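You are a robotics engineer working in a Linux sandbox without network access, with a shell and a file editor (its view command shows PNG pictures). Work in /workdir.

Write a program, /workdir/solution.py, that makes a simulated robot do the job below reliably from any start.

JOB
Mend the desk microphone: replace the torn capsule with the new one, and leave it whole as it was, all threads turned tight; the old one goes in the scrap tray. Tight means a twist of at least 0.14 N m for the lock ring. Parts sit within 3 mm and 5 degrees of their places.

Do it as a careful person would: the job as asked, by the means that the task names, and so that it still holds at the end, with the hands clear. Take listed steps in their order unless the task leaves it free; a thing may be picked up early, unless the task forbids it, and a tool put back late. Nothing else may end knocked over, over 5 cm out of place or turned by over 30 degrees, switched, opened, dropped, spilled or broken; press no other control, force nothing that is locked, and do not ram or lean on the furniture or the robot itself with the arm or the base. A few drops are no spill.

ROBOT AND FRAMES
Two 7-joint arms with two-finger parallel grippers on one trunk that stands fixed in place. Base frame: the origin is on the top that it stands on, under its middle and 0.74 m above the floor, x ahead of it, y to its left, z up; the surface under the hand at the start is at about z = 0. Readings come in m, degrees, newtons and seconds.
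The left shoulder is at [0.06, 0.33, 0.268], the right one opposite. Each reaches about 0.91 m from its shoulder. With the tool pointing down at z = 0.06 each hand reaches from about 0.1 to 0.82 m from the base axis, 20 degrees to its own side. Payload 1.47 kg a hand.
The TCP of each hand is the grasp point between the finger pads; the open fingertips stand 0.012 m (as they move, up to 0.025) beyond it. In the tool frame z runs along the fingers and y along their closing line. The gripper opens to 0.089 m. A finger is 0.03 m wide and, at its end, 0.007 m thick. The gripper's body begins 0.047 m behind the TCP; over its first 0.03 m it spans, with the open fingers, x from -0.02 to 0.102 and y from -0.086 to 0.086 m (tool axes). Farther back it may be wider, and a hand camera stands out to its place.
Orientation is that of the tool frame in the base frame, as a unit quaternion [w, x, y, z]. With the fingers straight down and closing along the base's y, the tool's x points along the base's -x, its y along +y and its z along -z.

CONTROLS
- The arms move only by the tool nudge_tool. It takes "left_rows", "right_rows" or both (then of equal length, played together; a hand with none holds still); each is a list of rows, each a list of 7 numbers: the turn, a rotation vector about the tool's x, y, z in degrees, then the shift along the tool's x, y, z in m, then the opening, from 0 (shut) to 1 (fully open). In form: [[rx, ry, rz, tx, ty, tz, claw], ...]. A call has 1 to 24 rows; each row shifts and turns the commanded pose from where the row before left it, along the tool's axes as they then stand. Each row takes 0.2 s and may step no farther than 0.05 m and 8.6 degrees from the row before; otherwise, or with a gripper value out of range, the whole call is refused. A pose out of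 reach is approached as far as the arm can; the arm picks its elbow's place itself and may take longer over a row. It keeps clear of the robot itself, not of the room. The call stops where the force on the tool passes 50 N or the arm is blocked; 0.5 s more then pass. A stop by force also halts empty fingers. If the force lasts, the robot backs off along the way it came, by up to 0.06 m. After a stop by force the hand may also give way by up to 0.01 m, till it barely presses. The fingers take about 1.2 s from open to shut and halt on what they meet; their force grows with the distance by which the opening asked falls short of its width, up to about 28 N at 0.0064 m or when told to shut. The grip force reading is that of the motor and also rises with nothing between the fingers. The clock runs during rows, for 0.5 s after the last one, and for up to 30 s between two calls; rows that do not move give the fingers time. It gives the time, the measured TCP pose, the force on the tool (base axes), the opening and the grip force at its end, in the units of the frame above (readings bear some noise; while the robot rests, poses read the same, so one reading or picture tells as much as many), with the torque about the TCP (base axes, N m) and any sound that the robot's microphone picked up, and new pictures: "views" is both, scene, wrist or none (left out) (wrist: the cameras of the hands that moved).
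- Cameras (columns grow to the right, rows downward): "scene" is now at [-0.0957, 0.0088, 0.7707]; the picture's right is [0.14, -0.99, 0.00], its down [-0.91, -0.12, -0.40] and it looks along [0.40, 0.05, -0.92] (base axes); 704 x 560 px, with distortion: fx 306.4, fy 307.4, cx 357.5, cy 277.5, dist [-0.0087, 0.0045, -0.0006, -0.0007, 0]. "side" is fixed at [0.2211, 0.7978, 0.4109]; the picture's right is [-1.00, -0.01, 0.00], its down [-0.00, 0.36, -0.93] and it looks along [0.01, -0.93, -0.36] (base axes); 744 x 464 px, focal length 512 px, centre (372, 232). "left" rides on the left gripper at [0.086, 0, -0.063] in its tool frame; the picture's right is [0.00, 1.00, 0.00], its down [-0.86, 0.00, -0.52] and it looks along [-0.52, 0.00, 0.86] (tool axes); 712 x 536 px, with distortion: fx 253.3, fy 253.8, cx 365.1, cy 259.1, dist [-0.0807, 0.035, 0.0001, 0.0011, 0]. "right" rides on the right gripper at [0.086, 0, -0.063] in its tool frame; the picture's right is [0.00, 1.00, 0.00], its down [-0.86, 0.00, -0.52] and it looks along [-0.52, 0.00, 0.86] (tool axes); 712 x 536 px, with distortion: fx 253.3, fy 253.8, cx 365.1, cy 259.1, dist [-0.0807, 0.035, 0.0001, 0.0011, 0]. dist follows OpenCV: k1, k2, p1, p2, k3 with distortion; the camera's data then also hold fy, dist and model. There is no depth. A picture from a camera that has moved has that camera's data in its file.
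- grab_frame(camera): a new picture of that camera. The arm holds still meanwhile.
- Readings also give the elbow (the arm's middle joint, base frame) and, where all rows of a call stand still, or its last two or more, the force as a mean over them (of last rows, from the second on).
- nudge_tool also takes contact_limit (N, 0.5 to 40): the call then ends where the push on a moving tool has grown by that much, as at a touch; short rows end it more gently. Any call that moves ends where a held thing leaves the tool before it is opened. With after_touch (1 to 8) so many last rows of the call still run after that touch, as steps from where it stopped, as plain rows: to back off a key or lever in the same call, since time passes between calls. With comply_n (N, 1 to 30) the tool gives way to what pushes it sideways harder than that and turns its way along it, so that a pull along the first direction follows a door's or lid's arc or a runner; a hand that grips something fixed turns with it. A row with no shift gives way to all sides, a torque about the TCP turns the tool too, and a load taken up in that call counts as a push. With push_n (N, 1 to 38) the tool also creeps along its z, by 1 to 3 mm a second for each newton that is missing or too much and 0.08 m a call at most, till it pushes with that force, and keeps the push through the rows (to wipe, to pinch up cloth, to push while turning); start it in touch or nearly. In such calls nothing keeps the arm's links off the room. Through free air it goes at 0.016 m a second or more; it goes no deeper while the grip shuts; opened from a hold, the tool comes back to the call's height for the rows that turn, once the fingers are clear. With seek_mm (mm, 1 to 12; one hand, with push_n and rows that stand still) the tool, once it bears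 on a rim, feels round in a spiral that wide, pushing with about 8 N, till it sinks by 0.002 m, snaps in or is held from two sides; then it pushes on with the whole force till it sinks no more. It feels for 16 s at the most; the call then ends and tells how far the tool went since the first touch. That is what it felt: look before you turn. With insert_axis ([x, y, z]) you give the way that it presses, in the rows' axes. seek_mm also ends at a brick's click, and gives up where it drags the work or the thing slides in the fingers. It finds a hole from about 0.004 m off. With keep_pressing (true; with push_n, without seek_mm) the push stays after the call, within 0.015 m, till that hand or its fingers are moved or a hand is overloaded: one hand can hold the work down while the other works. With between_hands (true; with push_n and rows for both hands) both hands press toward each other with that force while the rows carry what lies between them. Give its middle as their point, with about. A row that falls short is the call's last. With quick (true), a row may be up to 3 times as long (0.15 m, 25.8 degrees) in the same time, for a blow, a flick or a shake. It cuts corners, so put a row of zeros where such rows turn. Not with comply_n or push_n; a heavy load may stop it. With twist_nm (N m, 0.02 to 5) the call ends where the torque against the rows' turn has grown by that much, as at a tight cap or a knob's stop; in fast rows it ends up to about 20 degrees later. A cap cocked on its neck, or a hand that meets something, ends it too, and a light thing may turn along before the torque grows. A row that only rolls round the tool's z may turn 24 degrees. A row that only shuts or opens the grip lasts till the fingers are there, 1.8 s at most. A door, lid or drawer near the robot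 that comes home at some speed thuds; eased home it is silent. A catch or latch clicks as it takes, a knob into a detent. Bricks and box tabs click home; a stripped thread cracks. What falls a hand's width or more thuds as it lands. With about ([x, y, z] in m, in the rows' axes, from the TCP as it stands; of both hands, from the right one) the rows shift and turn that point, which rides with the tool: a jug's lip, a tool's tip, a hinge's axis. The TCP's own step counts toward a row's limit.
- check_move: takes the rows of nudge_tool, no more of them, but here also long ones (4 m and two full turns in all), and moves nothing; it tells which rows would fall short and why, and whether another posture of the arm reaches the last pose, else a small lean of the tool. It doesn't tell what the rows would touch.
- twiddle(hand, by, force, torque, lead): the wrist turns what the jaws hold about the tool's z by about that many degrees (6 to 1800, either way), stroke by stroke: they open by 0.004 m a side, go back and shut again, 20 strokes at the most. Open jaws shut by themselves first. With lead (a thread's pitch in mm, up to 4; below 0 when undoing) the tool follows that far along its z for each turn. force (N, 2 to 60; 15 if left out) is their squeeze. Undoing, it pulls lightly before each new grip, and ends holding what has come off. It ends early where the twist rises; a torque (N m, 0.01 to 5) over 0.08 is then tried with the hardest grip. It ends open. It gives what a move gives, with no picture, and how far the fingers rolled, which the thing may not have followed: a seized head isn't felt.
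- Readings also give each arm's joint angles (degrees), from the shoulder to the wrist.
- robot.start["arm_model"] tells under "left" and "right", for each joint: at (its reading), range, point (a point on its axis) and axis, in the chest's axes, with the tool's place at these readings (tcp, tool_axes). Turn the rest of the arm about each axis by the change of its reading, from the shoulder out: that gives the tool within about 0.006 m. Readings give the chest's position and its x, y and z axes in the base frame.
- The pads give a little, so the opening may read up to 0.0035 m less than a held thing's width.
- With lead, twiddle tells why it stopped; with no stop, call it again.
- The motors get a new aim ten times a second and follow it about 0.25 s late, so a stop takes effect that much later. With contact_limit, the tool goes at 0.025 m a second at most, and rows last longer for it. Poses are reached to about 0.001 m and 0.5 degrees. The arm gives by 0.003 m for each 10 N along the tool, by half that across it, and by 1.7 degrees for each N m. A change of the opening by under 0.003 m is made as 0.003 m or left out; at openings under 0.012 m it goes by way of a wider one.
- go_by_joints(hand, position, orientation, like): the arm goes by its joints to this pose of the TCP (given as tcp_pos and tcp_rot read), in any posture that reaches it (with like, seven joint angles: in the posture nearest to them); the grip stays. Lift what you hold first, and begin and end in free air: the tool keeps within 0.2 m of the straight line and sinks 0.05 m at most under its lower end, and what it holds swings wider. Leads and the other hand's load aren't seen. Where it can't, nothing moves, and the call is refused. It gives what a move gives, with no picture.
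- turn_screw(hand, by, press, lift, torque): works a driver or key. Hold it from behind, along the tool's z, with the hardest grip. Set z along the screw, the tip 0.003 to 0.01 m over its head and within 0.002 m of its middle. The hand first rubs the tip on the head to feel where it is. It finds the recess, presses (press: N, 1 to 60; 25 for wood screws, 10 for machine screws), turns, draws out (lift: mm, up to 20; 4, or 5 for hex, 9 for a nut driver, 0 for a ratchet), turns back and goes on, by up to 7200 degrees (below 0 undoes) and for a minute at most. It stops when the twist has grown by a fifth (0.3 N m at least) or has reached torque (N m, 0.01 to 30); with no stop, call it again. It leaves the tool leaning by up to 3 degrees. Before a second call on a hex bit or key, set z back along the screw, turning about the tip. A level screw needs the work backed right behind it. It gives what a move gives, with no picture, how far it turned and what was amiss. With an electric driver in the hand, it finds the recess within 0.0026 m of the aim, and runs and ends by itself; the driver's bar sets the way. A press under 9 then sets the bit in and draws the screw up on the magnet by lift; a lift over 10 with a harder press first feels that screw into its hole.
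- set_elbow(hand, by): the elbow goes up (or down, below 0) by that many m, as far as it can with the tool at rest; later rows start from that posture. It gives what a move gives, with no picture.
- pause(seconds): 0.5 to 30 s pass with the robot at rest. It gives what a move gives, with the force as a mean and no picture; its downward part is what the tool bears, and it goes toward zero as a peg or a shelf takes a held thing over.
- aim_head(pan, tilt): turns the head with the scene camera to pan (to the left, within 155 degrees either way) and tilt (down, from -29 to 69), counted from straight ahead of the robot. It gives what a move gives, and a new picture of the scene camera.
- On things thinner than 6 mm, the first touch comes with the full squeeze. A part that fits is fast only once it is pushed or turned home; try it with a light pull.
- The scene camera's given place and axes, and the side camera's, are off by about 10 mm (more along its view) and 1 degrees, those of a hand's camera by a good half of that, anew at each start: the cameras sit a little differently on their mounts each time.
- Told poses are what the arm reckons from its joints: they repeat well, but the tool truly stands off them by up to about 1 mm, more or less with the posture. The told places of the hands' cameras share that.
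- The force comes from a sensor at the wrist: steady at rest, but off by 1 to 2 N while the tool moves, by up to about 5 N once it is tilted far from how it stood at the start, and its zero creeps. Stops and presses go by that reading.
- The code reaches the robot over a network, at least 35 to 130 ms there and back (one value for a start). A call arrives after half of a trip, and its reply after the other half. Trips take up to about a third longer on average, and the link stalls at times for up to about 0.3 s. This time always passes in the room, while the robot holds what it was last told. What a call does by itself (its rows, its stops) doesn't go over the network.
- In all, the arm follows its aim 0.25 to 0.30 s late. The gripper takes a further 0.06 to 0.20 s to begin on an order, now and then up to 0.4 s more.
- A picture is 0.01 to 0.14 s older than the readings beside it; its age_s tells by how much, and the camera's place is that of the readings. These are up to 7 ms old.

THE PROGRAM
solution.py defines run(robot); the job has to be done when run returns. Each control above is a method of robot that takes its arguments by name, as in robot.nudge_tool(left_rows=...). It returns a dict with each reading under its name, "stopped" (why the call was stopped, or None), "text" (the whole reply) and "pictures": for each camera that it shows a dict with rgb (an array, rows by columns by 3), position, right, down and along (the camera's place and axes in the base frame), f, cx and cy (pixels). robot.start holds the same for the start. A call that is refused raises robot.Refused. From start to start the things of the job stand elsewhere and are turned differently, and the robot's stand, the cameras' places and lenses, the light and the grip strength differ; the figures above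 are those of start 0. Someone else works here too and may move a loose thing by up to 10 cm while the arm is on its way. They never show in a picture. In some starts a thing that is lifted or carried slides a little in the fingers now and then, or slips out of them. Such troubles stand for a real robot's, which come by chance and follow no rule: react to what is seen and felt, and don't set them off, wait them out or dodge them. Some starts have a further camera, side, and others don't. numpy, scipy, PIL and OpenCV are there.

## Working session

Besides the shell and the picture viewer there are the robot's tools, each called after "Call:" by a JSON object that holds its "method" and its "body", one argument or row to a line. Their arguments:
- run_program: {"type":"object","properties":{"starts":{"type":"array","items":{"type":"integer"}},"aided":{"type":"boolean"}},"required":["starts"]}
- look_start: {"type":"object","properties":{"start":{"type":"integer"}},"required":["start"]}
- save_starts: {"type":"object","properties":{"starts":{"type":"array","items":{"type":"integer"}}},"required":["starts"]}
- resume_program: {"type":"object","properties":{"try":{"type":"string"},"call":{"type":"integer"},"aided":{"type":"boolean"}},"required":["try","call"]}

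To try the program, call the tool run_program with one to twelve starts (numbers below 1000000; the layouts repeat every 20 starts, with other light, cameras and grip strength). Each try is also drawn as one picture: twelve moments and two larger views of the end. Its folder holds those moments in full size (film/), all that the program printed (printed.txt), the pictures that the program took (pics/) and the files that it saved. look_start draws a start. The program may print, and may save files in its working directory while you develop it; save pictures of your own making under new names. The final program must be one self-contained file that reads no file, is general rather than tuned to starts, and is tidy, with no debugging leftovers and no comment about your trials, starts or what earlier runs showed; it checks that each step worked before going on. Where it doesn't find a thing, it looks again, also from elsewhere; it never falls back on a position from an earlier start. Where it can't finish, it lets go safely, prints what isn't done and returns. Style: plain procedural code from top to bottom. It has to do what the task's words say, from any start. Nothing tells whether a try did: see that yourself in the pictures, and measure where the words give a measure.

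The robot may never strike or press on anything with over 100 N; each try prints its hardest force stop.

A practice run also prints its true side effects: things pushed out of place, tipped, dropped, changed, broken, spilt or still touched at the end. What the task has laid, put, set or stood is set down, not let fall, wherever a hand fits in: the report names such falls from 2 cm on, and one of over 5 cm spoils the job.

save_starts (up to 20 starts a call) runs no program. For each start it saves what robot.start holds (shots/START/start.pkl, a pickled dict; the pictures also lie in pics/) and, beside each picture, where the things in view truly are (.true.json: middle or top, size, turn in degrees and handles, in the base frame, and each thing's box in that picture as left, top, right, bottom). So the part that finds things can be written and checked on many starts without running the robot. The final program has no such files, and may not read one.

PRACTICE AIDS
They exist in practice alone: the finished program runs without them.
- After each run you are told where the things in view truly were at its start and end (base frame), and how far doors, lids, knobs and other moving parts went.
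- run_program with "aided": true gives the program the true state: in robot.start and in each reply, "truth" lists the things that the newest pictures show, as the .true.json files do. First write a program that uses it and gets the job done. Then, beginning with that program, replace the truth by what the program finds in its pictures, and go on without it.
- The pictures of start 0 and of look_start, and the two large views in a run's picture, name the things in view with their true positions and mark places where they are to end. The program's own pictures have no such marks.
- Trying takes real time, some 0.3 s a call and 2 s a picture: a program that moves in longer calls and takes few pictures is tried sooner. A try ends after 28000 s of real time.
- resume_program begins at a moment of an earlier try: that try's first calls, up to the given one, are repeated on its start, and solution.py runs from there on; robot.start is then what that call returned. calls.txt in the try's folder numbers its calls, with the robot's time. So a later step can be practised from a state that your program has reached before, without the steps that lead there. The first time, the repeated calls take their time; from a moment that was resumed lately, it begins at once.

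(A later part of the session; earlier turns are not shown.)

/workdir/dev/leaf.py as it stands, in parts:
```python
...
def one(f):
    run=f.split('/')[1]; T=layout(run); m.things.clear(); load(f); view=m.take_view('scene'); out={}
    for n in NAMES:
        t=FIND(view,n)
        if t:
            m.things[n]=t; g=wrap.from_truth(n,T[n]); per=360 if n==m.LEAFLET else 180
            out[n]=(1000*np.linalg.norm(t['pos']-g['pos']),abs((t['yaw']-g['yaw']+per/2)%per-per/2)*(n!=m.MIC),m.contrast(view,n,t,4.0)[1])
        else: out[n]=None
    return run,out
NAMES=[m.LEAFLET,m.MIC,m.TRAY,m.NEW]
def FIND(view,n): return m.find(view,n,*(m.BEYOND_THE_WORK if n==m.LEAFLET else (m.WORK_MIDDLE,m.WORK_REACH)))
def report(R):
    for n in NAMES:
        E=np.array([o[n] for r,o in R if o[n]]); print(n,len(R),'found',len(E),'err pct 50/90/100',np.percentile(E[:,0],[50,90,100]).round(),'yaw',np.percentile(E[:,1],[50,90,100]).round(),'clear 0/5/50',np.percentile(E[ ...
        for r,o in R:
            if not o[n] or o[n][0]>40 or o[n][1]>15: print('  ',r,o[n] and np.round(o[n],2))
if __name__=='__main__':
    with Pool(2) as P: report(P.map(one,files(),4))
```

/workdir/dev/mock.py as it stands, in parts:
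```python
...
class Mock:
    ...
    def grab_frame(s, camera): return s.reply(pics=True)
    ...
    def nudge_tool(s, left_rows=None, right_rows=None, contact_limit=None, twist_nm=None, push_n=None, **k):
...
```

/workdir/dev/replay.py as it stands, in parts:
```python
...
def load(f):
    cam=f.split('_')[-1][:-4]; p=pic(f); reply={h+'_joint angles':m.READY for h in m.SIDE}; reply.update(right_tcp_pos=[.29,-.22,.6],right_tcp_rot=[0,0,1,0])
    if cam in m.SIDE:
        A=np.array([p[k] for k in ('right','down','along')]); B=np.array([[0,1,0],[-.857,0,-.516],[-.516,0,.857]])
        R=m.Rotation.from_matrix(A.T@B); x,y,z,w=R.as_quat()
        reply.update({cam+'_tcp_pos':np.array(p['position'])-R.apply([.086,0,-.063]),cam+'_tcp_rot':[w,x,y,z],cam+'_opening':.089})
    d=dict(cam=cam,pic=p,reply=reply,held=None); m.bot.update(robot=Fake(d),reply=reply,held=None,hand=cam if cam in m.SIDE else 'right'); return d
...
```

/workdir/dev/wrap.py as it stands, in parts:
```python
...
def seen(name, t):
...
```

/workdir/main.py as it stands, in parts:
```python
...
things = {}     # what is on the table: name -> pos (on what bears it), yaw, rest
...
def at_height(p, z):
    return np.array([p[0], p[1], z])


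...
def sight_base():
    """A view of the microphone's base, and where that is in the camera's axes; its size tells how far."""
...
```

```bash
cd /workdir && python3 - <<'EOF'
s=open('dev/leaf.py').read()
s=s.replace("        if t:\n            m.things[n]=t; g=","        if t and n not in T: m.things[n]=t; out[n]=(0,0,1)\n        elif t:\n            m.things[n]=t; g=")
s=s.replace("    return run,out\n","""    out['cal']=None
    if m.MIC in m.things:
        fs=[g for g in sorted(glob.glob(f'runs/{run}/pics/*.png'),key=lambda g:int(g.split('/')[-1].split('_')[0])) if 'scene' not in g and '/000' not in g][:6]; S=[]
        try:
            for g in fs:
                load(g); view,seen=m.sight_base(); shift=m.at_height(view['position']+seen@view['axes']-m.things[m.MIC]['pos'],0)
                if not S:
                    first=np.linalg.norm(shift)
                    for th in m.things.values() if first<.05 else [m.things[m.MIC]]: th['pos']=th['pos']+shift
                S.append(({k:view[k] for k in ('position','axes')},seen))
            sol=m.least_squares(m.misfit,np.r_[np.zeros(6),m.things[m.MIC]['pos'][:2]],x_scale=.01,args=(S,))
            out['cal']=(np.abs(sol.fun[6:]).max(),1000*np.linalg.norm(sol.x[6:]-T[m.MIC]['centre'][:2]),1000*first)
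        except m.Trouble as e: out['cal']=(99,len(S),0)
    return run,out
""")
s=s.replace("if not o[n] or o[n][0]>40 or o[n][1]>15:","if not o[n] or o[n][0]>60 or o[n][1]>25:")
s=s.replace("if __name__","    C=np.array([o['cal'] for r,o in R if o['cal']]); print('cal misfit/err/first shift 50 90 99',np.percentile(C,[50,90,99],axis=0).T.round(1).tolist())\n    for r,o in R:\n        if not o['cal'] or o['cal'][0]>2.2 or o['cal'][1]>2.5: print('  cal',r,o['cal'] and np.round(o['cal'],1))\nif __name__")
open('dev/leaf.py','w').write(s)
EOF
time timeout 575 python3 dev/leaf.py 2>&1 | cut -c1-170 | head -70
```

```text
microphone leaflet 185 found 185 err pct 50/90/100 [16. 30. 56.] yaw [1. 2. 8.] clear 0/5/50 [0.32 0.39 0.58]
microphone body 185 found 185 err pct 50/90/100 [12. 22. 41.] yaw [0. 0. 0.] clear 0/5/50 [0.34 0.37 0.43]
scrap tray 185 found 185 err pct 50/90/100 [14. 24. 47.] yaw [1. 2. 3.] clear 0/5/50 [0.51 0.57 0.77]
new capsule 185 found 185 err pct 50/90/100 [14. 24. 41.] yaw [ 2. 87. 90.] clear 0/5/50 [0.65 0.69 0.79]
   062_start482 [ 2.79 87.3   0.96]
   062_start480 [ 8.14 65.54  0.93]
   062_start478 [ 7.   62.93  0.96]
   062_start477 [14.91 88.87  0.96]
   062_start475 [ 6.95 88.02  0.96]
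   062_start473 [ 4.25 86.79  0.99]
   058_start470 [24.39 53.63  0.92]
   058_start462 [18.39 89.89  0.9 ]
   058_start460 [ 5.97 71.62  0.96]
   057_start430 [14.87 67.44  0.95]
   056_start436 [10.2  56.91  0.96]
   056_start433 [19.03 78.62  0.96]
   055_start435 [18.23 82.1   0.97]
   054_start420 [ 4.16 70.62  0.97]
   053_start417 [ 5.27 85.82  0.97]
   053_start416 [11.   43.61  0.96]
   053_start413 [13.03 85.47  0.99]
   053_start412 [10.95 80.51  0.94]
   051_start325 [10.52 89.32  0.98]
   051_start322 [19.97 89.28  0.96]
   051_start320 [16.96 74.69  0.96]
   051_start217 [18.67 88.76  0.97]
   049_start213 [38.08 88.5   0.98]
   049_start202 [ 9.69 86.97  0.94]
   048_start220 [19.74 75.32  0.97]
   044_start200 [20.13 69.61  0.95]
   043_start190 [24.11 60.88  0.96]
   043_start185 [ 7.7  89.52  0.99]
   043_start182 [ 9.83 88.28  0.95]
   043_start180 [27.09 73.04  0.96]
   042_start178 [ 7.92 54.43  0.97]
   042_start173 [22.04 85.23  0.95]
   042_start172 [ 9.67 51.97  0.93]
   041_start162 [16.89 88.18  0.96]
   041_start158 [ 5.91 60.41  0.98]
   041_start157 [10.83 87.47  0.95]
   041_start156 [11.05 55.84  0.96]
   040_start153 [ 8.37 89.53  0.98]
   039_start140 [11.8  78.82  0.96]
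   039_start137 [17.44 88.43  0.99]
   039_start133 [22.72 89.9   0.99]
   038_start126 [26.92 62.06  0.96]
   038_start122 [ 5.69 89.81  0.95]
   038_start120 [ 6.27 63.15  0.95]
   036_start62 [ 3.86 87.29  0.91]
   036_start60 [25.16 72.15  0.96]
   036_start58 [ 6.32 64.78  0.98]
   036_start57 [22.48 89.03  0.96]
cal misfit/err/first shift 50 90 99 [[0.6, 1.0, 1.8], [1.2, 2.0, 3.1], [13.8, 23.8, 31.0]]
  cal 062_start475 [99  4  0]
  cal 062_start474 [ 1.5  3.1 20.2]
  cal 057_start439 [ 0.5  2.6 13.4]
  cal 057_start432 [ 0.7  2.6 17.4]
  cal 038_start128 [2.6 1.1 3.2]
  cal 036_start64 [ 1.2  2.5 17.1]
  cal 036_start62 [ 1.1  3.3 21. ]
real	3m46.665s
user	7m16.864s
sys	0m5.635s
```

```bash
cd /workdir && cp main.py dev/main_v14.py && timeout 500 python3 dev/mock.py 0 8 12 15 2>&1 | tail -8; cp main.py solution.py
```

```text
0 The microphone is mended.
END calls 274 clock 409 cpu 6
8 The microphone is mended.
END calls 384 clock 539 cpu 7
12 The microphone is mended.
END calls 429 clock 570 cpu 7
15 The microphone is mended.
END calls 283 clock 427 cpu 6
```

Call:
{"method": "run_program", "body": {
  "starts": [484,485,486,487,488,489,490,491,492,493,494,495]
}}

```text
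start 484: the program ran to its end; ended at 503 s after 282 calls; force stops 0; side effects: none; picture: runs/063_start484/film.png
truly, at the start (base frame, m): microphone body middle [0.196, -0.138, 0.053], turned -103.0 degrees; mesh grille middle [0.196, -0.138, 0.119], turned -103.0 degrees; new capsule middle [0.189, 0.084, 0.007], turned -43.0 degrees; lock ring middle [0.196, -0.138, 0.085], turned -103.0 degrees; scrap tray top [0.275, 0.18, 0.003], turned -90.0 degrees; microphone leaflet middle [0.55, -0.126, 0.133], turned -107.0 degrees; scrap tray middle [0.275, 0.18, 0.013], turned -90.0 degrees
truly, at the end (base frame, m): microphone body middle [0.198, -0.136, 0.053], turned -100.0 degrees; mesh grille middle [0.198, -0.135, 0.119], turned -105.0 degrees; new capsule middle [0.198, -0.136, 0.117], turned -101.0 degrees; lock ring middle [0.198, -0.136, 0.085], turned -66.0 degrees; torn capsule middle [0.272, 0.18, 0.023], turned -125.0 degrees; scrap tray top [0.277, 0.179, 0.003], turned -90.0 degrees
The microphone is mended.

start 485: the program ran to its end; ended at 520 s after 305 calls; force stops 0; side effects: none; picture: runs/063_start485/film.png
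truly, at the start (base frame, m): microphone body middle [0.293, 0.086, 0.053], turned -120.0 degrees; mesh grille middle [0.293, 0.086, 0.119], turned -120.0 degrees; new capsule middle [0.166, -0.251, 0.007], turned -134.0 degrees; lock ring middle [0.293, 0.086, 0.085], turned -120.0 degrees; scrap tray top [0.225, 0.33, 0.003], turned -90.0 degrees; microphone leaflet middle [0.509, 0.105, 0.133], turned -90.0 degrees; scrap tray middle [0.225, 0.33, 0.013], turned -90.0 degrees
truly, at the end (base frame, m): microphone body middle [0.295, 0.082, 0.053], turned -125.0 degrees; mesh grille middle [0.295, 0.082, 0.119], turned -120.0 degrees; new capsule middle [0.295, 0.082, 0.117], turned 54.0 degrees; lock ring middle [0.295, 0.082, 0.085], turned -99.0 degrees; torn capsule middle [0.228, 0.328, 0.023], turned -104.0 degrees; scrap tray top [0.225, 0.331, 0.003], turned -90.0 degrees
Could not stand the new capsule up yet: the fingers did not close on the new capsule.
The microphone is mended.

start 486: the program ran to its end; ended at 457 s after 277 calls; force stops 0; side effects: none; picture: runs/063_start486/film.png
truly, at the start (base frame, m): microphone body middle [0.16, -0.041, 0.053], turned -61.0 degrees; mesh grille middle [0.16, -0.041, 0.119], turned -61.0 degrees; new capsule middle [0.216, -0.173, 0.007], turned -156.0 degrees; lock ring middle [0.16, -0.041, 0.085], turned -61.0 degrees; scrap tray top [0.225, 0.18, 0.003], turned -90.0 degrees; microphone leaflet middle [0.488, -0.167, 0.133], turned -73.0 degrees; scrap tray middle [0.225, 0.18, 0.013], turned -90.0 degrees
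truly, at the end (base frame, m): microphone body middle [0.159, -0.044, 0.053], turned -63.0 degrees; mesh grille middle [0.159, -0.043, 0.119], turned -62.0 degrees; new capsule middle [0.159, -0.044, 0.117], turned 118.0 degrees; lock ring middle [0.159, -0.044, 0.085], turned -22.0 degrees; torn capsule middle [0.224, 0.178, 0.023], turned -108.0 degrees; scrap tray top [0.225, 0.181, 0.003], turned -90.0 degrees
The microphone is mended.

start 487: the program ran to its end; ended at 476 s after 282 calls; force stops 0; side effects: none; picture: runs/063_start487/film.png
truly, at the start (base frame, m): microphone body middle [0.269, 0.095, 0.053], turned -75.0 degrees; mesh grille middle [0.269, 0.095, 0.119], turned -75.0 degrees; new capsule middle [0.134, -0.192, 0.007], turned -175.0 degrees; lock ring middle [0.269, 0.095, 0.085], turned -75.0 degrees; scrap tray top [0.275, 0.38, 0.003], turned -90.0 degrees; microphone leaflet middle [0.484, 0.141, 0.133], turned -90.0 degrees; scrap tray middle [0.275, 0.38, 0.013], turned -90.0 degrees
truly, at the end (base frame, m): microphone body middle [0.27, 0.093, 0.053], turned -79.0 degrees; mesh grille middle [0.27, 0.092, 0.119], turned -74.0 degrees; new capsule middle [0.27, 0.093, 0.117], turned -79.0 degrees; lock ring middle [0.27, 0.093, 0.085], turned -35.0 degrees; torn capsule middle [0.275, 0.382, 0.023], turned -107.0 degrees; scrap tray top [0.276, 0.382, 0.003], turned -90.0 degrees
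The microphone is mended.

start 488: the program ran to its end; ended at 628 s after 385 calls; force stops 0; side effects: none; picture: runs/063_start488/film.png
truly, at the start (base frame, m): microphone body middle [0.074, 0.164, 0.053], turned -137.0 degrees; mesh grille middle [0.074, 0.164, 0.119], turned -137.0 degrees; new capsule middle [0.136, -0.003, 0.007], turned -58.0 degrees; lock ring middle [0.074, 0.164, 0.085], turned -137.0 degrees; scrap tray top [0.225, 0.43, 0.003], turned -90.0 degrees; microphone leaflet middle [0.471, 0.047, 0.133], turned -99.0 degrees; scrap tray middle [0.225, 0.43, 0.013], turned -90.0 degrees; silica gel box middle [0.295, 0.77, 0.03], turned -99.0 degrees
truly, at the end (base frame, m): microphone body middle [0.073, 0.163, 0.053], turned -136.0 degrees; pop screen middle [0.073, 0.164, 0.117], turned -133.0 degrees; mesh grille middle [0.073, 0.164, 0.119], turned -131.0 degrees; new capsule middle [0.073, 0.163, 0.117], turned 44.0 degrees; lock ring middle [0.073, 0.163, 0.085], turned -97.0 degrees; torn capsule middle [0.222, 0.429, 0.023], turned 32.0 degrees; scrap tray top [0.225, 0.43, 0.003], turned -90.0 degrees
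The microphone is mended.

start 489: the program ran to its end; ended at 483 s after 281 calls; force stops 0; side effects: none; picture: runs/063_start489/film.png
truly, at the start (base frame, m): microphone body middle [0.214, -0.026, 0.053], turned -153.0 degrees; mesh grille middle [0.214, -0.026, 0.119], turned -153.0 degrees; new capsule middle [0.263, -0.236, 0.007], turned 148.0 degrees; lock ring middle [0.214, -0.026, 0.085], turned -153.0 degrees; scrap tray top [0.275, 0.18, 0.003], turned -90.0 degrees; microphone leaflet middle [0.552, -0.218, 0.133], turned -87.0 degrees; scrap tray middle [0.275, 0.18, 0.013], turned -90.0 degrees
truly, at the end (base frame, m): microphone body middle [0.213, -0.027, 0.053], turned -154.0 degrees; mesh grille middle [0.213, -0.026, 0.119], turned -152.0 degrees; new capsule middle [0.213, -0.027, 0.117], turned -153.0 degrees; lock ring middle [0.213, -0.027, 0.085], turned -118.0 degrees; torn capsule middle [0.275, 0.179, 0.023], turned -113.0 degrees; scrap tray top [0.276, 0.181, 0.003], turned -90.0 degrees
The microphone is mended.

start 490: the program ran to its end; ended at 481 s after 278 calls; force stops 0; side effects: none; picture: runs/063_start490/film.png
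truly, at the start (base frame, m): microphone body middle [0.135, -0.147, 0.053], turned -137.0 degrees; mesh grille middle [0.135, -0.147, 0.119], turned -137.0 degrees; new capsule middle [0.288, -0.053, 0.007], turned -36.0 degrees; lock ring middle [0.135, -0.147, 0.085], turned -137.0 degrees; scrap tray top [0.225, 0.23, 0.003], turned -90.0 degrees; microphone leaflet middle [0.46, 0.013, 0.133], turned -81.0 degrees; lint free wipes box middle [0.295, -0.63, 0.03], turned -81.0 degrees
truly, at the end (base frame, m): microphone body middle [0.134, -0.145, 0.053], turned -137.0 degrees; mesh grille middle [0.135, -0.144, 0.119], turned -138.0 degrees; new capsule middle [0.134, -0.145, 0.117], turned -136.0 degrees; lock ring middle [0.134, -0.145, 0.085], turned -98.0 degrees; torn capsule middle [0.222, 0.232, 0.023], turned -61.0 degrees; scrap tray top [0.225, 0.23, 0.003], turned -90.0 degrees
The microphone is mended.

start 491: the program ran to its end; ended at 464 s after 277 calls; force stops 0; side effects: none; picture: runs/063_start491/film.png
truly, at the start (base frame, m): microphone body middle [0.361, -0.015, 0.053], turned -106.0 degrees; mesh grille middle [0.361, -0.015, 0.119], turned -106.0 degrees; new capsule middle [0.162, -0.083, 0.007], turned 33.0 degrees; lock ring middle [0.361, -0.015, 0.085], turned -106.0 degrees; scrap tray top [0.162, 0.051, 0.003], turned 18.0 degrees; microphone leaflet middle [0.591, 0.048, 0.133], turned -94.0 degrees; scrap tray middle [0.162, 0.051, 0.013], turned 18.0 degrees; lint free wipes box middle [0.345, -0.53, 0.03], turned -81.0 degrees
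truly, at the end (base frame, m): microphone body middle [0.359, -0.018, 0.053], turned -109.0 degrees; mesh grille middle [0.359, -0.018, 0.119], turned -105.0 degrees; new capsule middle [0.359, -0.018, 0.117], turned -108.0 degrees; lock ring middle [0.359, -0.018, 0.085], turned -71.0 degrees; torn capsule middle [0.162, 0.05, 0.023], turned -105.0 degrees; scrap tray top [0.162, 0.052, 0.003], turned 18.0 degrees
The microphone is mended.

start 492: the program ran to its end; ended at 724 s after 457 calls; force stops 0; side effects: none; picture: runs/063_start492/film.png
truly, at the start (base frame, m): microphone body middle [0.052, 0.168, 0.053], turned -72.0 degrees; mesh grille middle [0.052, 0.168, 0.119], turned -72.0 degrees; new capsule middle [0.274, 0.077, 0.007], turned -116.0 degrees; lock ring middle [0.052, 0.168, 0.085], turned -72.0 degrees; scrap tray top [0.283, 0.194, 0.003], turned 67.0 degrees; microphone leaflet middle [0.501, 0.093, 0.133], turned -94.0 degrees; silica gel box middle [0.295, 0.77, 0.03], turned -99.0 degrees; scrap tray middle [0.283, 0.194, 0.013], turned 67.0 degrees
truly, at the end (base frame, m): microphone body middle [0.051, 0.167, 0.053], turned -71.0 degrees; mesh grille middle [0.05, 0.167, 0.119], turned 6.0 degrees; new capsule middle [0.051, 0.167, 0.117], turned -73.0 degrees; lock ring middle [0.051, 0.167, 0.085], turned -128.0 degrees; torn capsule middle [0.282, 0.192, 0.023], turned 67.0 degrees; scrap tray top [0.283, 0.194, 0.003], turned 67.0 degrees
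The microphone is mended.

start 493: the program ran to its end; ended at 501 s after 284 calls; force stops 0; side effects: none; picture: runs/063_start493/film.png
truly, at the start (base frame, m): microphone body middle [0.165, -0.071, 0.053], turned -100.0 degrees; mesh grille middle [0.165, -0.071, 0.119], turned -100.0 degrees; new capsule middle [0.289, -0.315, 0.007], turned -130.0 degrees; lock ring middle [0.165, -0.071, 0.085], turned -100.0 degrees; scrap tray top [0.275, 0.18, 0.003], turned -90.0 degrees; microphone leaflet middle [0.537, -0.161, 0.133], turned -78.0 degrees; lint free wipes box middle [0.345, -0.68, 0.03], turned -81.0 degrees; scrap tray middle [0.275, 0.18, 0.013], turned -90.0 degrees
truly, at the end (base frame, m): microphone body middle [0.164, -0.073, 0.053], turned -100.0 degrees; mesh grille middle [0.164, -0.073, 0.119], turned -101.0 degrees; new capsule middle [0.164, -0.073, 0.117], turned 79.0 degrees; lock ring middle [0.164, -0.073, 0.085], turned -70.0 degrees; torn capsule middle [0.275, 0.179, 0.023], turned -113.0 degrees; scrap tray top [0.276, 0.181, 0.003], turned -90.0 degrees
Could not take off the grille yet: the mesh grille slipped out of the fingers.
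The microphone is mended.

start 494: the program ran to its end; ended at 527 s after 316 calls; force stops 0; side effects: none; picture: runs/063_start494/film.png
truly, at the start (base frame, m): microphone body middle [0.142, 0.117, 0.053], turned -60.0 degrees; mesh grille middle [0.142, 0.117, 0.119], turned -60.0 degrees; new capsule middle [0.381, -0.06, 0.007], turned 1.0 degrees; lock ring middle [0.142, 0.117, 0.085], turned -60.0 degrees; scrap tray top [0.225, 0.38, 0.003], turned -90.0 degrees; microphone leaflet middle [0.448, 0.246, 0.133], turned -108.0 degrees; scrap tray middle [0.225, 0.38, 0.013], turned -90.0 degrees
truly, at the end (base frame, m): microphone body middle [0.142, 0.116, 0.053], turned -60.0 degrees; mesh grille middle [0.142, 0.116, 0.119], turned -53.0 degrees; new capsule middle [0.142, 0.116, 0.117], turned 122.0 degrees; lock ring middle [0.142, 0.116, 0.085], turned -13.0 degrees; torn capsule middle [0.224, 0.382, 0.023], turned -103.0 degrees; scrap tray top [0.226, 0.382, 0.003], turned -90.0 degrees
Could not stand the new capsule up yet: the new capsule slipped out of the fingers.
Could not fit the new capsule yet: the new capsule slipped out of the fingers.
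The microphone is mended.

start 495: the program ran to its end; ended at 469 s after 275 calls; force stops 0; side effects: none; picture: runs/063_start495/film.png
truly, at the start (base frame, m): microphone body middle [0.241, -0.019, 0.053], turned -143.0 degrees; mesh grille middle [0.241, -0.019, 0.119], turned -143.0 degrees; new capsule middle [0.12, -0.21, 0.007], turned -144.0 degrees; lock ring middle [0.241, -0.019, 0.085], turned -143.0 degrees; scrap tray top [0.225, 0.23, 0.003], turned -90.0 degrees; microphone leaflet middle [0.506, 0.084, 0.133], turned -90.0 degrees; scrap tray middle [0.225, 0.23, 0.013], turned -90.0 degrees
truly, at the end (base frame, m): microphone body middle [0.242, -0.02, 0.053], turned -143.0 degrees; mesh grille middle [0.242, -0.02, 0.119], turned -142.0 degrees; new capsule middle [0.242, -0.02, 0.117], turned 38.0 degrees; lock ring middle [0.242, -0.02, 0.085], turned -99.0 degrees; torn capsule middle [0.227, 0.228, 0.023], turned -107.0 degrees; scrap tray top [0.225, 0.231, 0.003], turned -90.0 degrees
The microphone is mended.
```

```bash
cd /workdir && diff -q main.py solution.py; tail -24 runs/063_start492/calls.txt | awk '{printf "%s:%s:%s ", $1,$2,$4} END{print ""}'
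```

```text
433:693.3:nudge_tool 434:694.1:nudge_tool 435:696.0:nudge_tool 436:697.6:nudge_tool 437:698.8:nudge_tool 438:700.0:nudge_tool 439:700.8:nudge_tool 440:702.7:nudge_tool 441:704.5:nudge_tool 442:705.7:nudge_tool 443:706.9:nudge_tool 444:707.7:nudge_tool 445:709.6:nudge_tool 446:710.5:nudge_tool 447:711.2:nudge_tool 448:712.0:nudge_tool 449:713.4:nudge_tool 450:714.6:nudge_tool 451:716.6:nudge_tool 452:719.0:nudge_tool 453:719.8:nudge_tool 454:720.9:nudge_tool 455:721.7:nudge_tool 456:724.4:go_by_joints 
```

View /workdir/runs/063_start492/film.png

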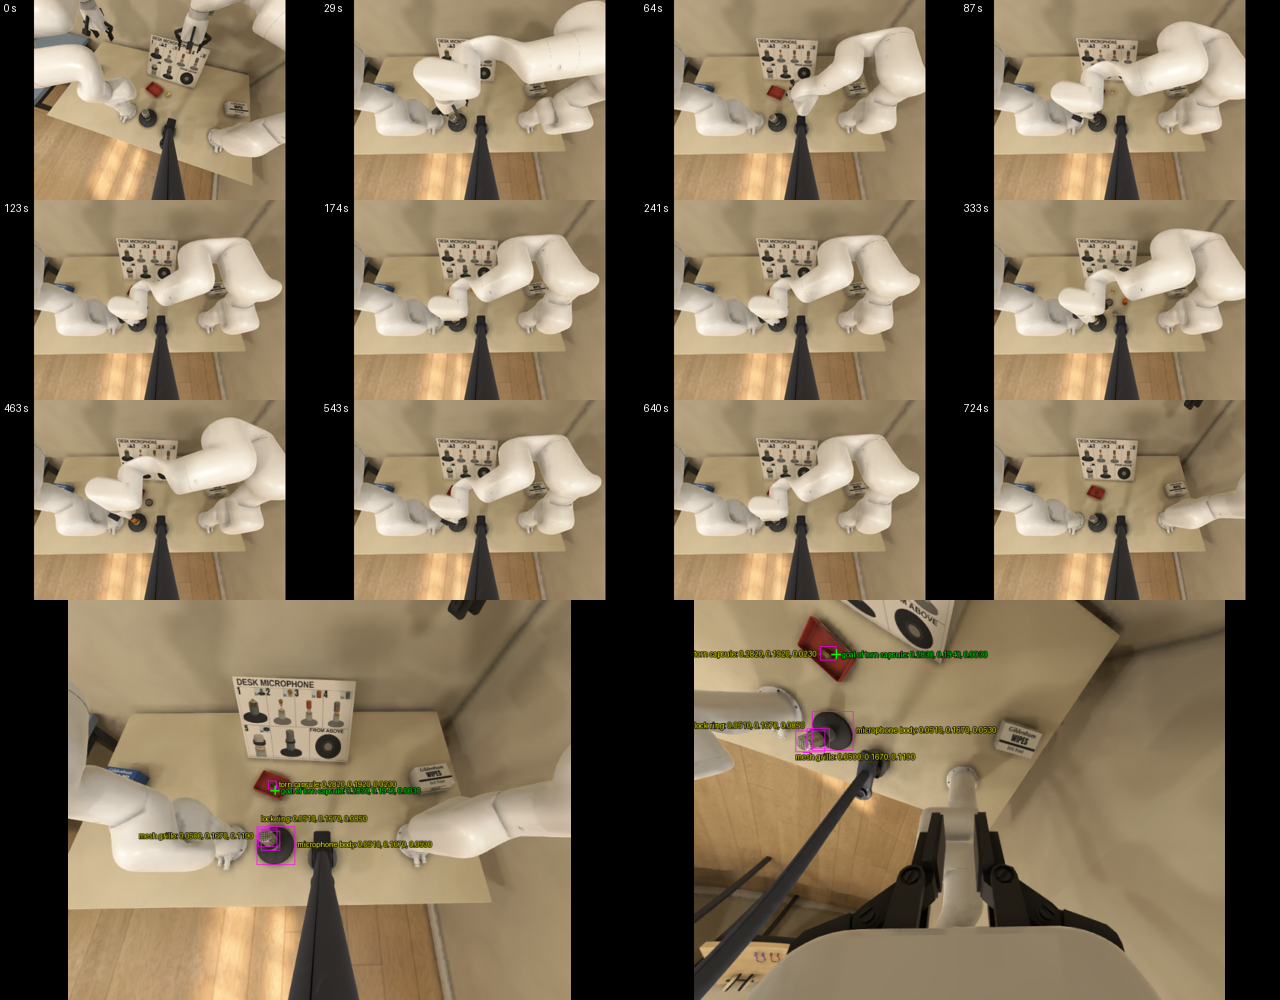

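```bash
cd /workdir && cat > dev/sol_twist.py <<'EOF'
def run(robot):
    s = robot.start; h = min(('left', 'right'), key=lambda h: s[h + '_tcp_pos'][2])
    print(h, s[h + '_tcp_pos'], s[h + '_opening'], s[h + '_wrist_torque'])
    def angles():
        T = {t['name']: t for t in robot.grab_frame(camera=h)['truth']}
        return [(n, T[n]['yaw'], T[n]['centre'][2]) for n in ('microphone body', 'lock ring') if n in T]
    print(angles())
    r = robot.nudge_tool(**{h + '_rows': [[0] * 7]}); print('grip', r[h + '_opening'], r[h + '_wrist_torque'][2])
    for d, n in ((-2, 8), (2, 14)):
        out = []
        for _ in range(n):
            r = robot.nudge_tool(**{h + '_rows': [[0, 0, d, 0, 0, 0, 0]]}); out.append(r[h + '_wrist_torque'][2])
            if abs(out[-1]) > .4: break
        print(d, out, angles())
EOF
cp dev/sol_twist.py solution.py
```

```text
(no output)
```

Call:
{"method": "resume_program", "body": {
  "try": "063_start492",
  "call": 448,
  "aided": true
}}

```text
start 492: the program ran to its end; ended at 719 s after 19 calls; force stops 0; side effects: cm ring is still touched; picture: runs/064_start492/film.png
truly, at the start (base frame, m): microphone body middle [0.052, 0.168, 0.053], turned -72.0 degrees; mesh grille middle [0.052, 0.168, 0.119], turned -72.0 degrees; new capsule middle [0.274, 0.077, 0.007], turned -116.0 degrees; lock ring middle [0.052, 0.168, 0.085], turned -72.0 degrees; scrap tray top [0.283, 0.194, 0.003], turned 67.0 degrees; microphone leaflet middle [0.501, 0.093, 0.133], turned -94.0 degrees; silica gel box middle [0.295, 0.77, 0.03], turned -99.0 degrees; scrap tray middle [0.283, 0.194, 0.013], turned 67.0 degrees
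truly, at the end (base frame, m): microphone body middle [0.05, 0.166, 0.053], turned -71.0 degrees; mesh grille middle [0.051, 0.166, 0.119], turned 8.0 degrees; new capsule middle [0.05, 0.166, 0.117], turned -73.0 degrees; lock ring middle [0.05, 0.166, 0.085], turned -71.0 degrees; scrap tray top [0.283, 0.195, 0.003], turned 67.0 degrees; scrap tray middle [0.283, 0.195, 0.013], turned 67.0 degrees; microphone leaflet middle [0.501, 0.093, 0.133], turned -94.0 degrees
right [0.0506, 0.167, 0.1079] 0.0563 [0.0, 0.02, 0.24]
[('microphone body', -71.0, 0.053), ('lock ring', -64.0, 0.085)]
grip 0.0563 0.23
-2 [-0.25, -0.21, -0.19, -0.19, -0.18, -0.17, -0.15, -0.13] [('microphone body', -71.0, 0.053), ('lock ring', -59.0, 0.085)]
2 [0.21, 0.22, 0.23, 0.24, 0.24, 0.23, 0.69] [('microphone body', -71.0, 0.053), ('lock ring', -71.0, 0.085)]
```

```bash
cd /workdir && cp main.py solution.py
```

```text
(no output)
```

Call:
{"method": "run_program", "body": {
  "starts": [496,497,498,499,500,501,502,503,504,505,506,507]
}}

```text
start 496: the program ran to its end; ended at 475 s after 292 calls; force stops 0; side effects: none; picture: runs/065_start496/film.png
truly, at the start (base frame, m): microphone body middle [0.211, -0.118, 0.053], turned -13.0 degrees; mesh grille middle [0.211, -0.118, 0.119], turned -13.0 degrees; new capsule middle [0.253, -0.245, 0.007], turned -19.0 degrees; lock ring middle [0.211, -0.118, 0.085], turned -13.0 degrees; scrap tray top [0.225, 0.23, 0.003], turned -90.0 degrees; microphone leaflet middle [0.469, 0.056, 0.133], turned -83.0 degrees; lint free wipes box middle [0.295, -0.63, 0.03], turned -81.0 degrees
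truly, at the end (base frame, m): microphone body middle [0.211, -0.118, 0.053], turned -13.0 degrees; mesh grille middle [0.211, -0.117, 0.119], turned -13.0 degrees; new capsule middle [0.211, -0.118, 0.117], turned -15.0 degrees; lock ring middle [0.211, -0.118, 0.085], turned -46.0 degrees; torn capsule middle [0.227, 0.23, 0.023], turned 73.0 degrees; scrap tray top [0.225, 0.231, 0.003], turned -90.0 degrees
Could not screw the lock ring tight yet: the fingers did not close on the lock ring.
The microphone is mended.

start 497: the program ran to its end; ended at 614 s after 329 calls; force stops 0; side effects: none; picture: runs/065_start497/film.png
truly, at the start (base frame, m): microphone body middle [0.316, -0.034, 0.053], turned -40.0 degrees; mesh grille middle [0.316, -0.034, 0.119], turned -40.0 degrees; new capsule middle [0.17, 0.085, 0.007], turned 118.0 degrees; lock ring middle [0.316, -0.034, 0.085], turned -40.0 degrees; scrap tray top [0.275, 0.23, 0.003], turned -90.0 degrees; microphone leaflet middle [0.61, 0.028, 0.133], turned -90.0 degrees; scrap tray middle [0.275, 0.23, 0.013], turned -90.0 degrees
truly, at the end (base frame, m): microphone body middle [0.316, -0.037, 0.053], turned -41.0 degrees; mesh grille middle [0.316, -0.037, 0.119], turned 73.0 degrees; new capsule middle [0.316, -0.037, 0.117], turned -41.0 degrees; lock ring middle [0.316, -0.037, 0.085], turned -4.0 degrees; torn capsule middle [0.276, 0.23, 0.023], turned 69.0 degrees; scrap tray top [0.275, 0.231, 0.003], turned -90.0 degrees
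Could not stand the new capsule up yet: the fingers did not close on the new capsule.
Could not put the grille back yet: the mesh grille does not go onto its seat.
The microphone is mended.

start 498: the program ran to its end; ended at 543 s after 307 calls; force stops 0; side effects: none; picture: runs/065_start498/film.png
truly, at the start (base frame, m): microphone body middle [0.264, 0.057, 0.053], turned -118.0 degrees; mesh grille middle [0.264, 0.057, 0.119], turned -118.0 degrees; new capsule middle [0.294, -0.155, 0.007], turned -155.0 degrees; lock ring middle [0.264, 0.057, 0.085], turned -118.0 degrees; scrap tray top [0.225, 0.33, 0.003], turned -90.0 degrees; microphone leaflet middle [0.496, 0.124, 0.133], turned -92.0 degrees; scrap tray middle [0.225, 0.33, 0.013], turned -90.0 degrees
truly, at the end (base frame, m): microphone body middle [0.265, 0.055, 0.053], turned -119.0 degrees; mesh grille middle [0.264, 0.055, 0.119], turned -108.0 degrees; new capsule middle [0.265, 0.055, 0.117], turned -122.0 degrees; lock ring middle [0.265, 0.055, 0.085], turned -78.0 degrees; torn capsule middle [0.223, 0.329, 0.023], turned -104.0 degrees; scrap tray top [0.225, 0.331, 0.003], turned -90.0 degrees
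Could not screw the lock ring tight yet: the lock ring does not go onto its seat.
The microphone is mended.

start 499: the program ran to its end; ended at 463 s after 276 calls; force stops 0; side effects: none; picture: runs/065_start499/film.png
truly, at the start (base frame, m): microphone body middle [0.333, -0.053, 0.053], turned -79.0 degrees; mesh grille middle [0.333, -0.053, 0.119], turned -79.0 degrees; new capsule middle [0.078, -0.129, 0.007], turned -89.0 degrees; lock ring middle [0.333, -0.053, 0.085], turned -79.0 degrees; scrap tray top [0.225, 0.13, 0.003], turned -90.0 degrees; microphone leaflet middle [0.553, -0.093, 0.133], turned -93.0 degrees; scrap tray middle [0.225, 0.13, 0.013], turned -90.0 degrees
truly, at the end (base frame, m): microphone body middle [0.333, -0.053, 0.053], turned -79.0 degrees; mesh grille middle [0.334, -0.053, 0.119], turned -77.0 degrees; new capsule middle [0.333, -0.053, 0.117], turned 101.0 degrees; lock ring middle [0.333, -0.053, 0.085], turned -46.0 degrees; torn capsule middle [0.228, 0.129, 0.023], turned -110.0 degrees; scrap tray top [0.225, 0.131, 0.003], turned -90.0 degrees
The microphone is mended.

start 500: the program ran to its end; ended at 515 s after 281 calls; force stops 0; side effects: none; picture: runs/065_start500/film.png
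truly, at the start (base frame, m): microphone body middle [0.206, 0.066, 0.053], turned -37.0 degrees; mesh grille middle [0.206, 0.066, 0.119], turned -37.0 degrees; new capsule middle [0.264, -0.273, 0.007], turned -11.0 degrees; lock ring middle [0.206, 0.066, 0.085], turned -37.0 degrees; scrap tray top [0.225, 0.28, 0.003], turned -90.0 degrees; microphone leaflet middle [0.447, 0.067, 0.133], turned -82.0 degrees; scrap tray middle [0.225, 0.28, 0.013], turned -90.0 degrees
truly, at the end (base frame, m): microphone body middle [0.205, 0.065, 0.053], turned -37.0 degrees; mesh grille middle [0.205, 0.065, 0.119], turned -35.0 degrees; new capsule middle [0.205, 0.065, 0.117], turned 143.0 degrees; lock ring middle [0.205, 0.065, 0.085], turned 0.0 degrees; torn capsule middle [0.228, 0.28, 0.023], turned -105.0 degrees; scrap tray top [0.225, 0.28, 0.003], turned -90.0 degrees
Could not stand the new capsule up yet: the fingers did not close on the new capsule.
The microphone is mended.

start 501: the program ran to its end; ended at 515 s after 282 calls; force stops 0; side effects: none; picture: runs/065_start501/film.png
truly, at the start (base frame, m): microphone body middle [0.241, 0.013, 0.053], turned -142.0 degrees; mesh grille middle [0.241, 0.013, 0.119], turned -142.0 degrees; new capsule middle [0.179, -0.162, 0.007], turned -166.0 degrees; lock ring middle [0.241, 0.013, 0.085], turned -142.0 degrees; scrap tray top [0.225, 0.28, 0.003], turned -90.0 degrees; microphone leaflet middle [0.449, 0.048, 0.133], turned -89.0 degrees; scrap tray middle [0.225, 0.28, 0.013], turned -90.0 degrees
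truly, at the end (base frame, m): microphone body middle [0.24, 0.008, 0.053], turned -140.0 degrees; mesh grille middle [0.24, 0.008, 0.119], turned -143.0 degrees; new capsule middle [0.24, 0.008, 0.117], turned -140.0 degrees; lock ring middle [0.24, 0.008, 0.085], turned -107.0 degrees; torn capsule middle [0.227, 0.279, 0.023], turned -105.0 degrees; scrap tray top [0.225, 0.281, 0.003], turned -90.0 degrees
The microphone is mended.

start 502: the program ran to its end; ended at 466 s after 283 calls; force stops 0; side effects: none; picture: runs/065_start502/film.png
truly, at the start (base frame, m): microphone body middle [0.182, -0.002, 0.053], turned -118.0 degrees; mesh grille middle [0.182, -0.002, 0.119], turned -118.0 degrees; new capsule middle [0.234, -0.296, 0.007], turned 43.0 degrees; lock ring middle [0.182, -0.002, 0.085], turned -118.0 degrees; scrap tray top [0.275, 0.23, 0.003], turned -90.0 degrees; microphone leaflet middle [0.55, 0.061, 0.133], turned -93.0 degrees; scrap tray middle [0.275, 0.23, 0.013], turned -90.0 degrees
truly, at the end (base frame, m): microphone body middle [0.18, -0.006, 0.053], turned -115.0 degrees; mesh grille middle [0.181, -0.005, 0.119], turned 106.0 degrees; new capsule middle [0.18, -0.006, 0.117], turned 65.0 degrees; lock ring middle [0.18, -0.006, 0.085], turned -114.0 degrees; torn capsule middle [0.276, 0.229, 0.023], turned -111.0 degrees; scrap tray top [0.275, 0.231, 0.003], turned -90.0 degrees
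Could not put the grille back yet: the fingers met something over the mesh grille.
The microphone is mended.

start 503: the program ran to its end; ended at 484 s after 280 calls; force stops 0; side effects: none; picture: runs/065_start503/film.png
truly, at the start (base frame, m): microphone body middle [0.167, -0.06, 0.053], turned -146.0 degrees; mesh grille middle [0.167, -0.06, 0.119], turned -146.0 degrees; new capsule middle [0.195, -0.207, 0.007], turned -33.0 degrees; lock ring middle [0.167, -0.06, 0.085], turned -146.0 degrees; scrap tray top [0.225, 0.33, 0.003], turned -90.0 degrees; microphone leaflet middle [0.449, 0.037, 0.133], turned -89.0 degrees
truly, at the end (base frame, m): microphone body middle [0.167, -0.06, 0.053], turned -146.0 degrees; mesh grille middle [0.166, -0.059, 0.119], turned -145.0 degrees; lock ring middle [0.167, -0.06, 0.085], turned -108.0 degrees; torn capsule middle [0.226, 0.331, 0.023], turned -104.0 degrees; scrap tray top [0.225, 0.331, 0.003], turned -90.0 degrees
The microphone is mended.

start 504: the program ran to its end; ended at 508 s after 311 calls; force stops 0; side effects: none; picture: runs/065_start504/film.png
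truly, at the start (base frame, m): microphone body middle [0.196, -0.138, 0.053], turned -103.0 degrees; mesh grille middle [0.196, -0.138, 0.119], turned -103.0 degrees; new capsule middle [0.189, 0.084, 0.007], turned -43.0 degrees; lock ring middle [0.196, -0.138, 0.085], turned -103.0 degrees; scrap tray top [0.275, 0.18, 0.003], turned -90.0 degrees; microphone leaflet middle [0.55, -0.125, 0.133], turned -107.0 degrees; lint free wipes box middle [0.345, -0.68, 0.03], turned -81.0 degrees; scrap tray middle [0.275, 0.18, 0.013], turned -90.0 degrees
truly, at the end (base frame, m): microphone body middle [0.197, -0.137, 0.053], turned -102.0 degrees; mesh grille middle [0.197, -0.137, 0.119], turned 22.0 degrees; new capsule middle [0.197, -0.137, 0.117], turned 80.0 degrees; lock ring middle [0.197, -0.137, 0.085], turned -63.0 degrees; torn capsule middle [0.276, 0.179, 0.023], turned -124.0 degrees; scrap tray top [0.277, 0.179, 0.003], turned -90.0 degrees
Could not put the grille back yet: the fingers did not close on the mesh grille.
The microphone is mended.

start 505: the program ran to its end; ended at 457 s after 274 calls; force stops 0; side effects: none; picture: runs/065_start505/film.png
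truly, at the start (base frame, m): microphone body middle [0.293, 0.086, 0.053], turned -120.0 degrees; mesh grille middle [0.293, 0.086, 0.119], turned -120.0 degrees; new capsule middle [0.166, -0.251, 0.007], turned -134.0 degrees; lock ring middle [0.293, 0.086, 0.085], turned -120.0 degrees; scrap tray top [0.225, 0.33, 0.003], turned -90.0 degrees; microphone leaflet middle [0.509, 0.105, 0.133], turned -90.0 degrees; scrap tray middle [0.225, 0.33, 0.013], turned -90.0 degrees
truly, at the end (base frame, m): microphone body middle [0.293, 0.084, 0.053], turned -121.0 degrees; mesh grille middle [0.293, 0.085, 0.119], turned -125.0 degrees; new capsule middle [0.293, 0.084, 0.117], turned 59.0 degrees; lock ring middle [0.293, 0.084, 0.085], turned -83.0 degrees; torn capsule middle [0.227, 0.329, 0.023], turned -104.0 degrees; scrap tray top [0.225, 0.332, 0.003], turned -90.0 degrees
The microphone is mended.

start 506: the program ran to its end; ended at 537 s after 319 calls; force stops 0; side effects: none; picture: runs/065_start506/film.png
truly, at the start (base frame, m): microphone body middle [0.16, -0.041, 0.053], turned -61.0 degrees; mesh grille middle [0.16, -0.041, 0.119], turned -61.0 degrees; new capsule middle [0.216, -0.173, 0.007], turned -156.0 degrees; lock ring middle [0.16, -0.041, 0.085], turned -61.0 degrees; scrap tray top [0.225, 0.18, 0.003], turned -90.0 degrees; microphone leaflet middle [0.488, -0.167, 0.133], turned -73.0 degrees; scrap tray middle [0.225, 0.18, 0.013], turned -90.0 degrees
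truly, at the end (base frame, m): microphone body middle [0.159, -0.042, 0.053], turned -60.0 degrees; pop screen middle [0.158, -0.041, 0.117], turned -61.0 degrees; mesh grille middle [0.159, -0.042, 0.119], turned -61.0 degrees; new capsule middle [0.159, -0.042, 0.117], turned 120.0 degrees; lock ring middle [0.159, -0.042, 0.085], turned -24.0 degrees; torn capsule middle [0.225, 0.179, 0.023], turned -108.0 degrees; scrap tray top [0.225, 0.181, 0.003], turned -90.0 degrees
Could not put the pop screen back yet: the pop screen is not where it was.
The microphone is mended.

start 507: the program ran to its end; ended at 544 s after 320 calls; force stops 0; side effects: none; picture: runs/065_start507/film.png
truly, at the start (base frame, m): microphone body middle [0.269, 0.095, 0.053], turned -75.0 degrees; mesh grille middle [0.269, 0.095, 0.119], turned -75.0 degrees; new capsule middle [0.134, -0.192, 0.007], turned -175.0 degrees; lock ring middle [0.269, 0.095, 0.085], turned -75.0 degrees; scrap tray top [0.275, 0.38, 0.003], turned -90.0 degrees; microphone leaflet middle [0.484, 0.141, 0.133], turned -90.0 degrees; scrap tray middle [0.275, 0.38, 0.013], turned -90.0 degrees; silica gel box middle [0.345, 0.72, 0.03], turned -99.0 degrees
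truly, at the end (base frame, m): microphone body middle [0.267, 0.093, 0.053], turned -73.0 degrees; mesh grille middle [0.267, 0.093, 0.119], turned -77.0 degrees; new capsule middle [0.267, 0.093, 0.117], turned 107.0 degrees; lock ring middle [0.267, 0.093, 0.085], turned -34.0 degrees; torn capsule middle [0.277, 0.382, 0.023], turned -107.0 degrees; scrap tray top [0.276, 0.382, 0.003], turned -90.0 degrees
Could not stand the new capsule up yet: the new capsule slipped out of the fingers.
The microphone is mended.
```

```bash
cd /workdir; cmp main.py solution.py && cmp solution.py runs/065_start507/solution.py && cmp solution.py runs/063_start484/solution.py && echo same; awk 'length>120' solution.py | wc -l; grep -n -i -E "open\(|truth|pickle|debug|start [0-9]|trial|todo" solution.py; grep -n "print(" solution.py; cat runs/063_start*/printed.txt runs/065_start*/printed.txt | grep -v mended | sed 's/.*yet: //' | sort | uniq -c; grep -l "Could not" runs/063_start*/printed.txt runs/065_start*/printed.txt | wc -l; python3 - <<'EOF'
from PIL import Image
import glob
fs=sorted((f for f in glob.glob('runs/065_start503/pics/*.png') if 'scene' not in f and 'side' not in f),key=lambda f:int(f.split('/')[-1].split('_')[0]))[-8:]
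print([f.split('/')[-1] for f in fs])
W=Image.new('RGB',(4*400,2*301))
for i,n in enumerate(fs): W.paste(Image.open(n).resize((400,301)),(i%4*400,i//4*301))
W.save('/tmp/a503.png')
EOF
```

```text
same
0
1538:            print('Could not %s yet: %s.' % (words, trouble))
1568:    print('Not done: %s.' % '; '.join(words for _, _, words in to_do) if to_do else 'The microphone is mended.')
      1 the fingers did not close on the lock ring.
      1 the fingers did not close on the mesh grille.
      3 the fingers did not close on the new capsule.
      1 the fingers met something over the mesh grille.
      1 the lock ring does not go onto its seat.
      1 the mesh grille does not go onto its seat.
      1 the mesh grille slipped out of the fingers.
      3 the new capsule slipped out of the fingers.
      1 the pop screen is not where it was.
11
['207_right.png', '225_right.png', '232_right.png', '246_right.png', '253_right.png', '267_right.png', '275_right.png', '276_right.png']
```

View /tmp/a503.png

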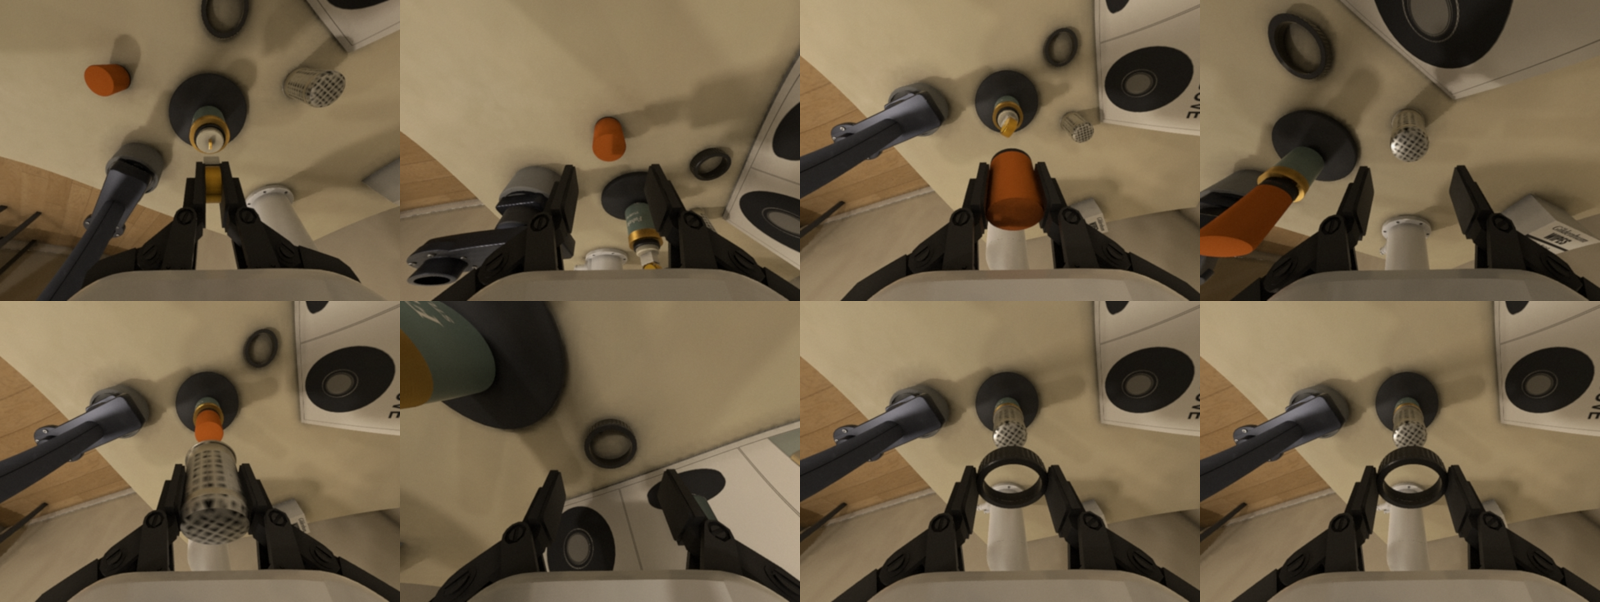

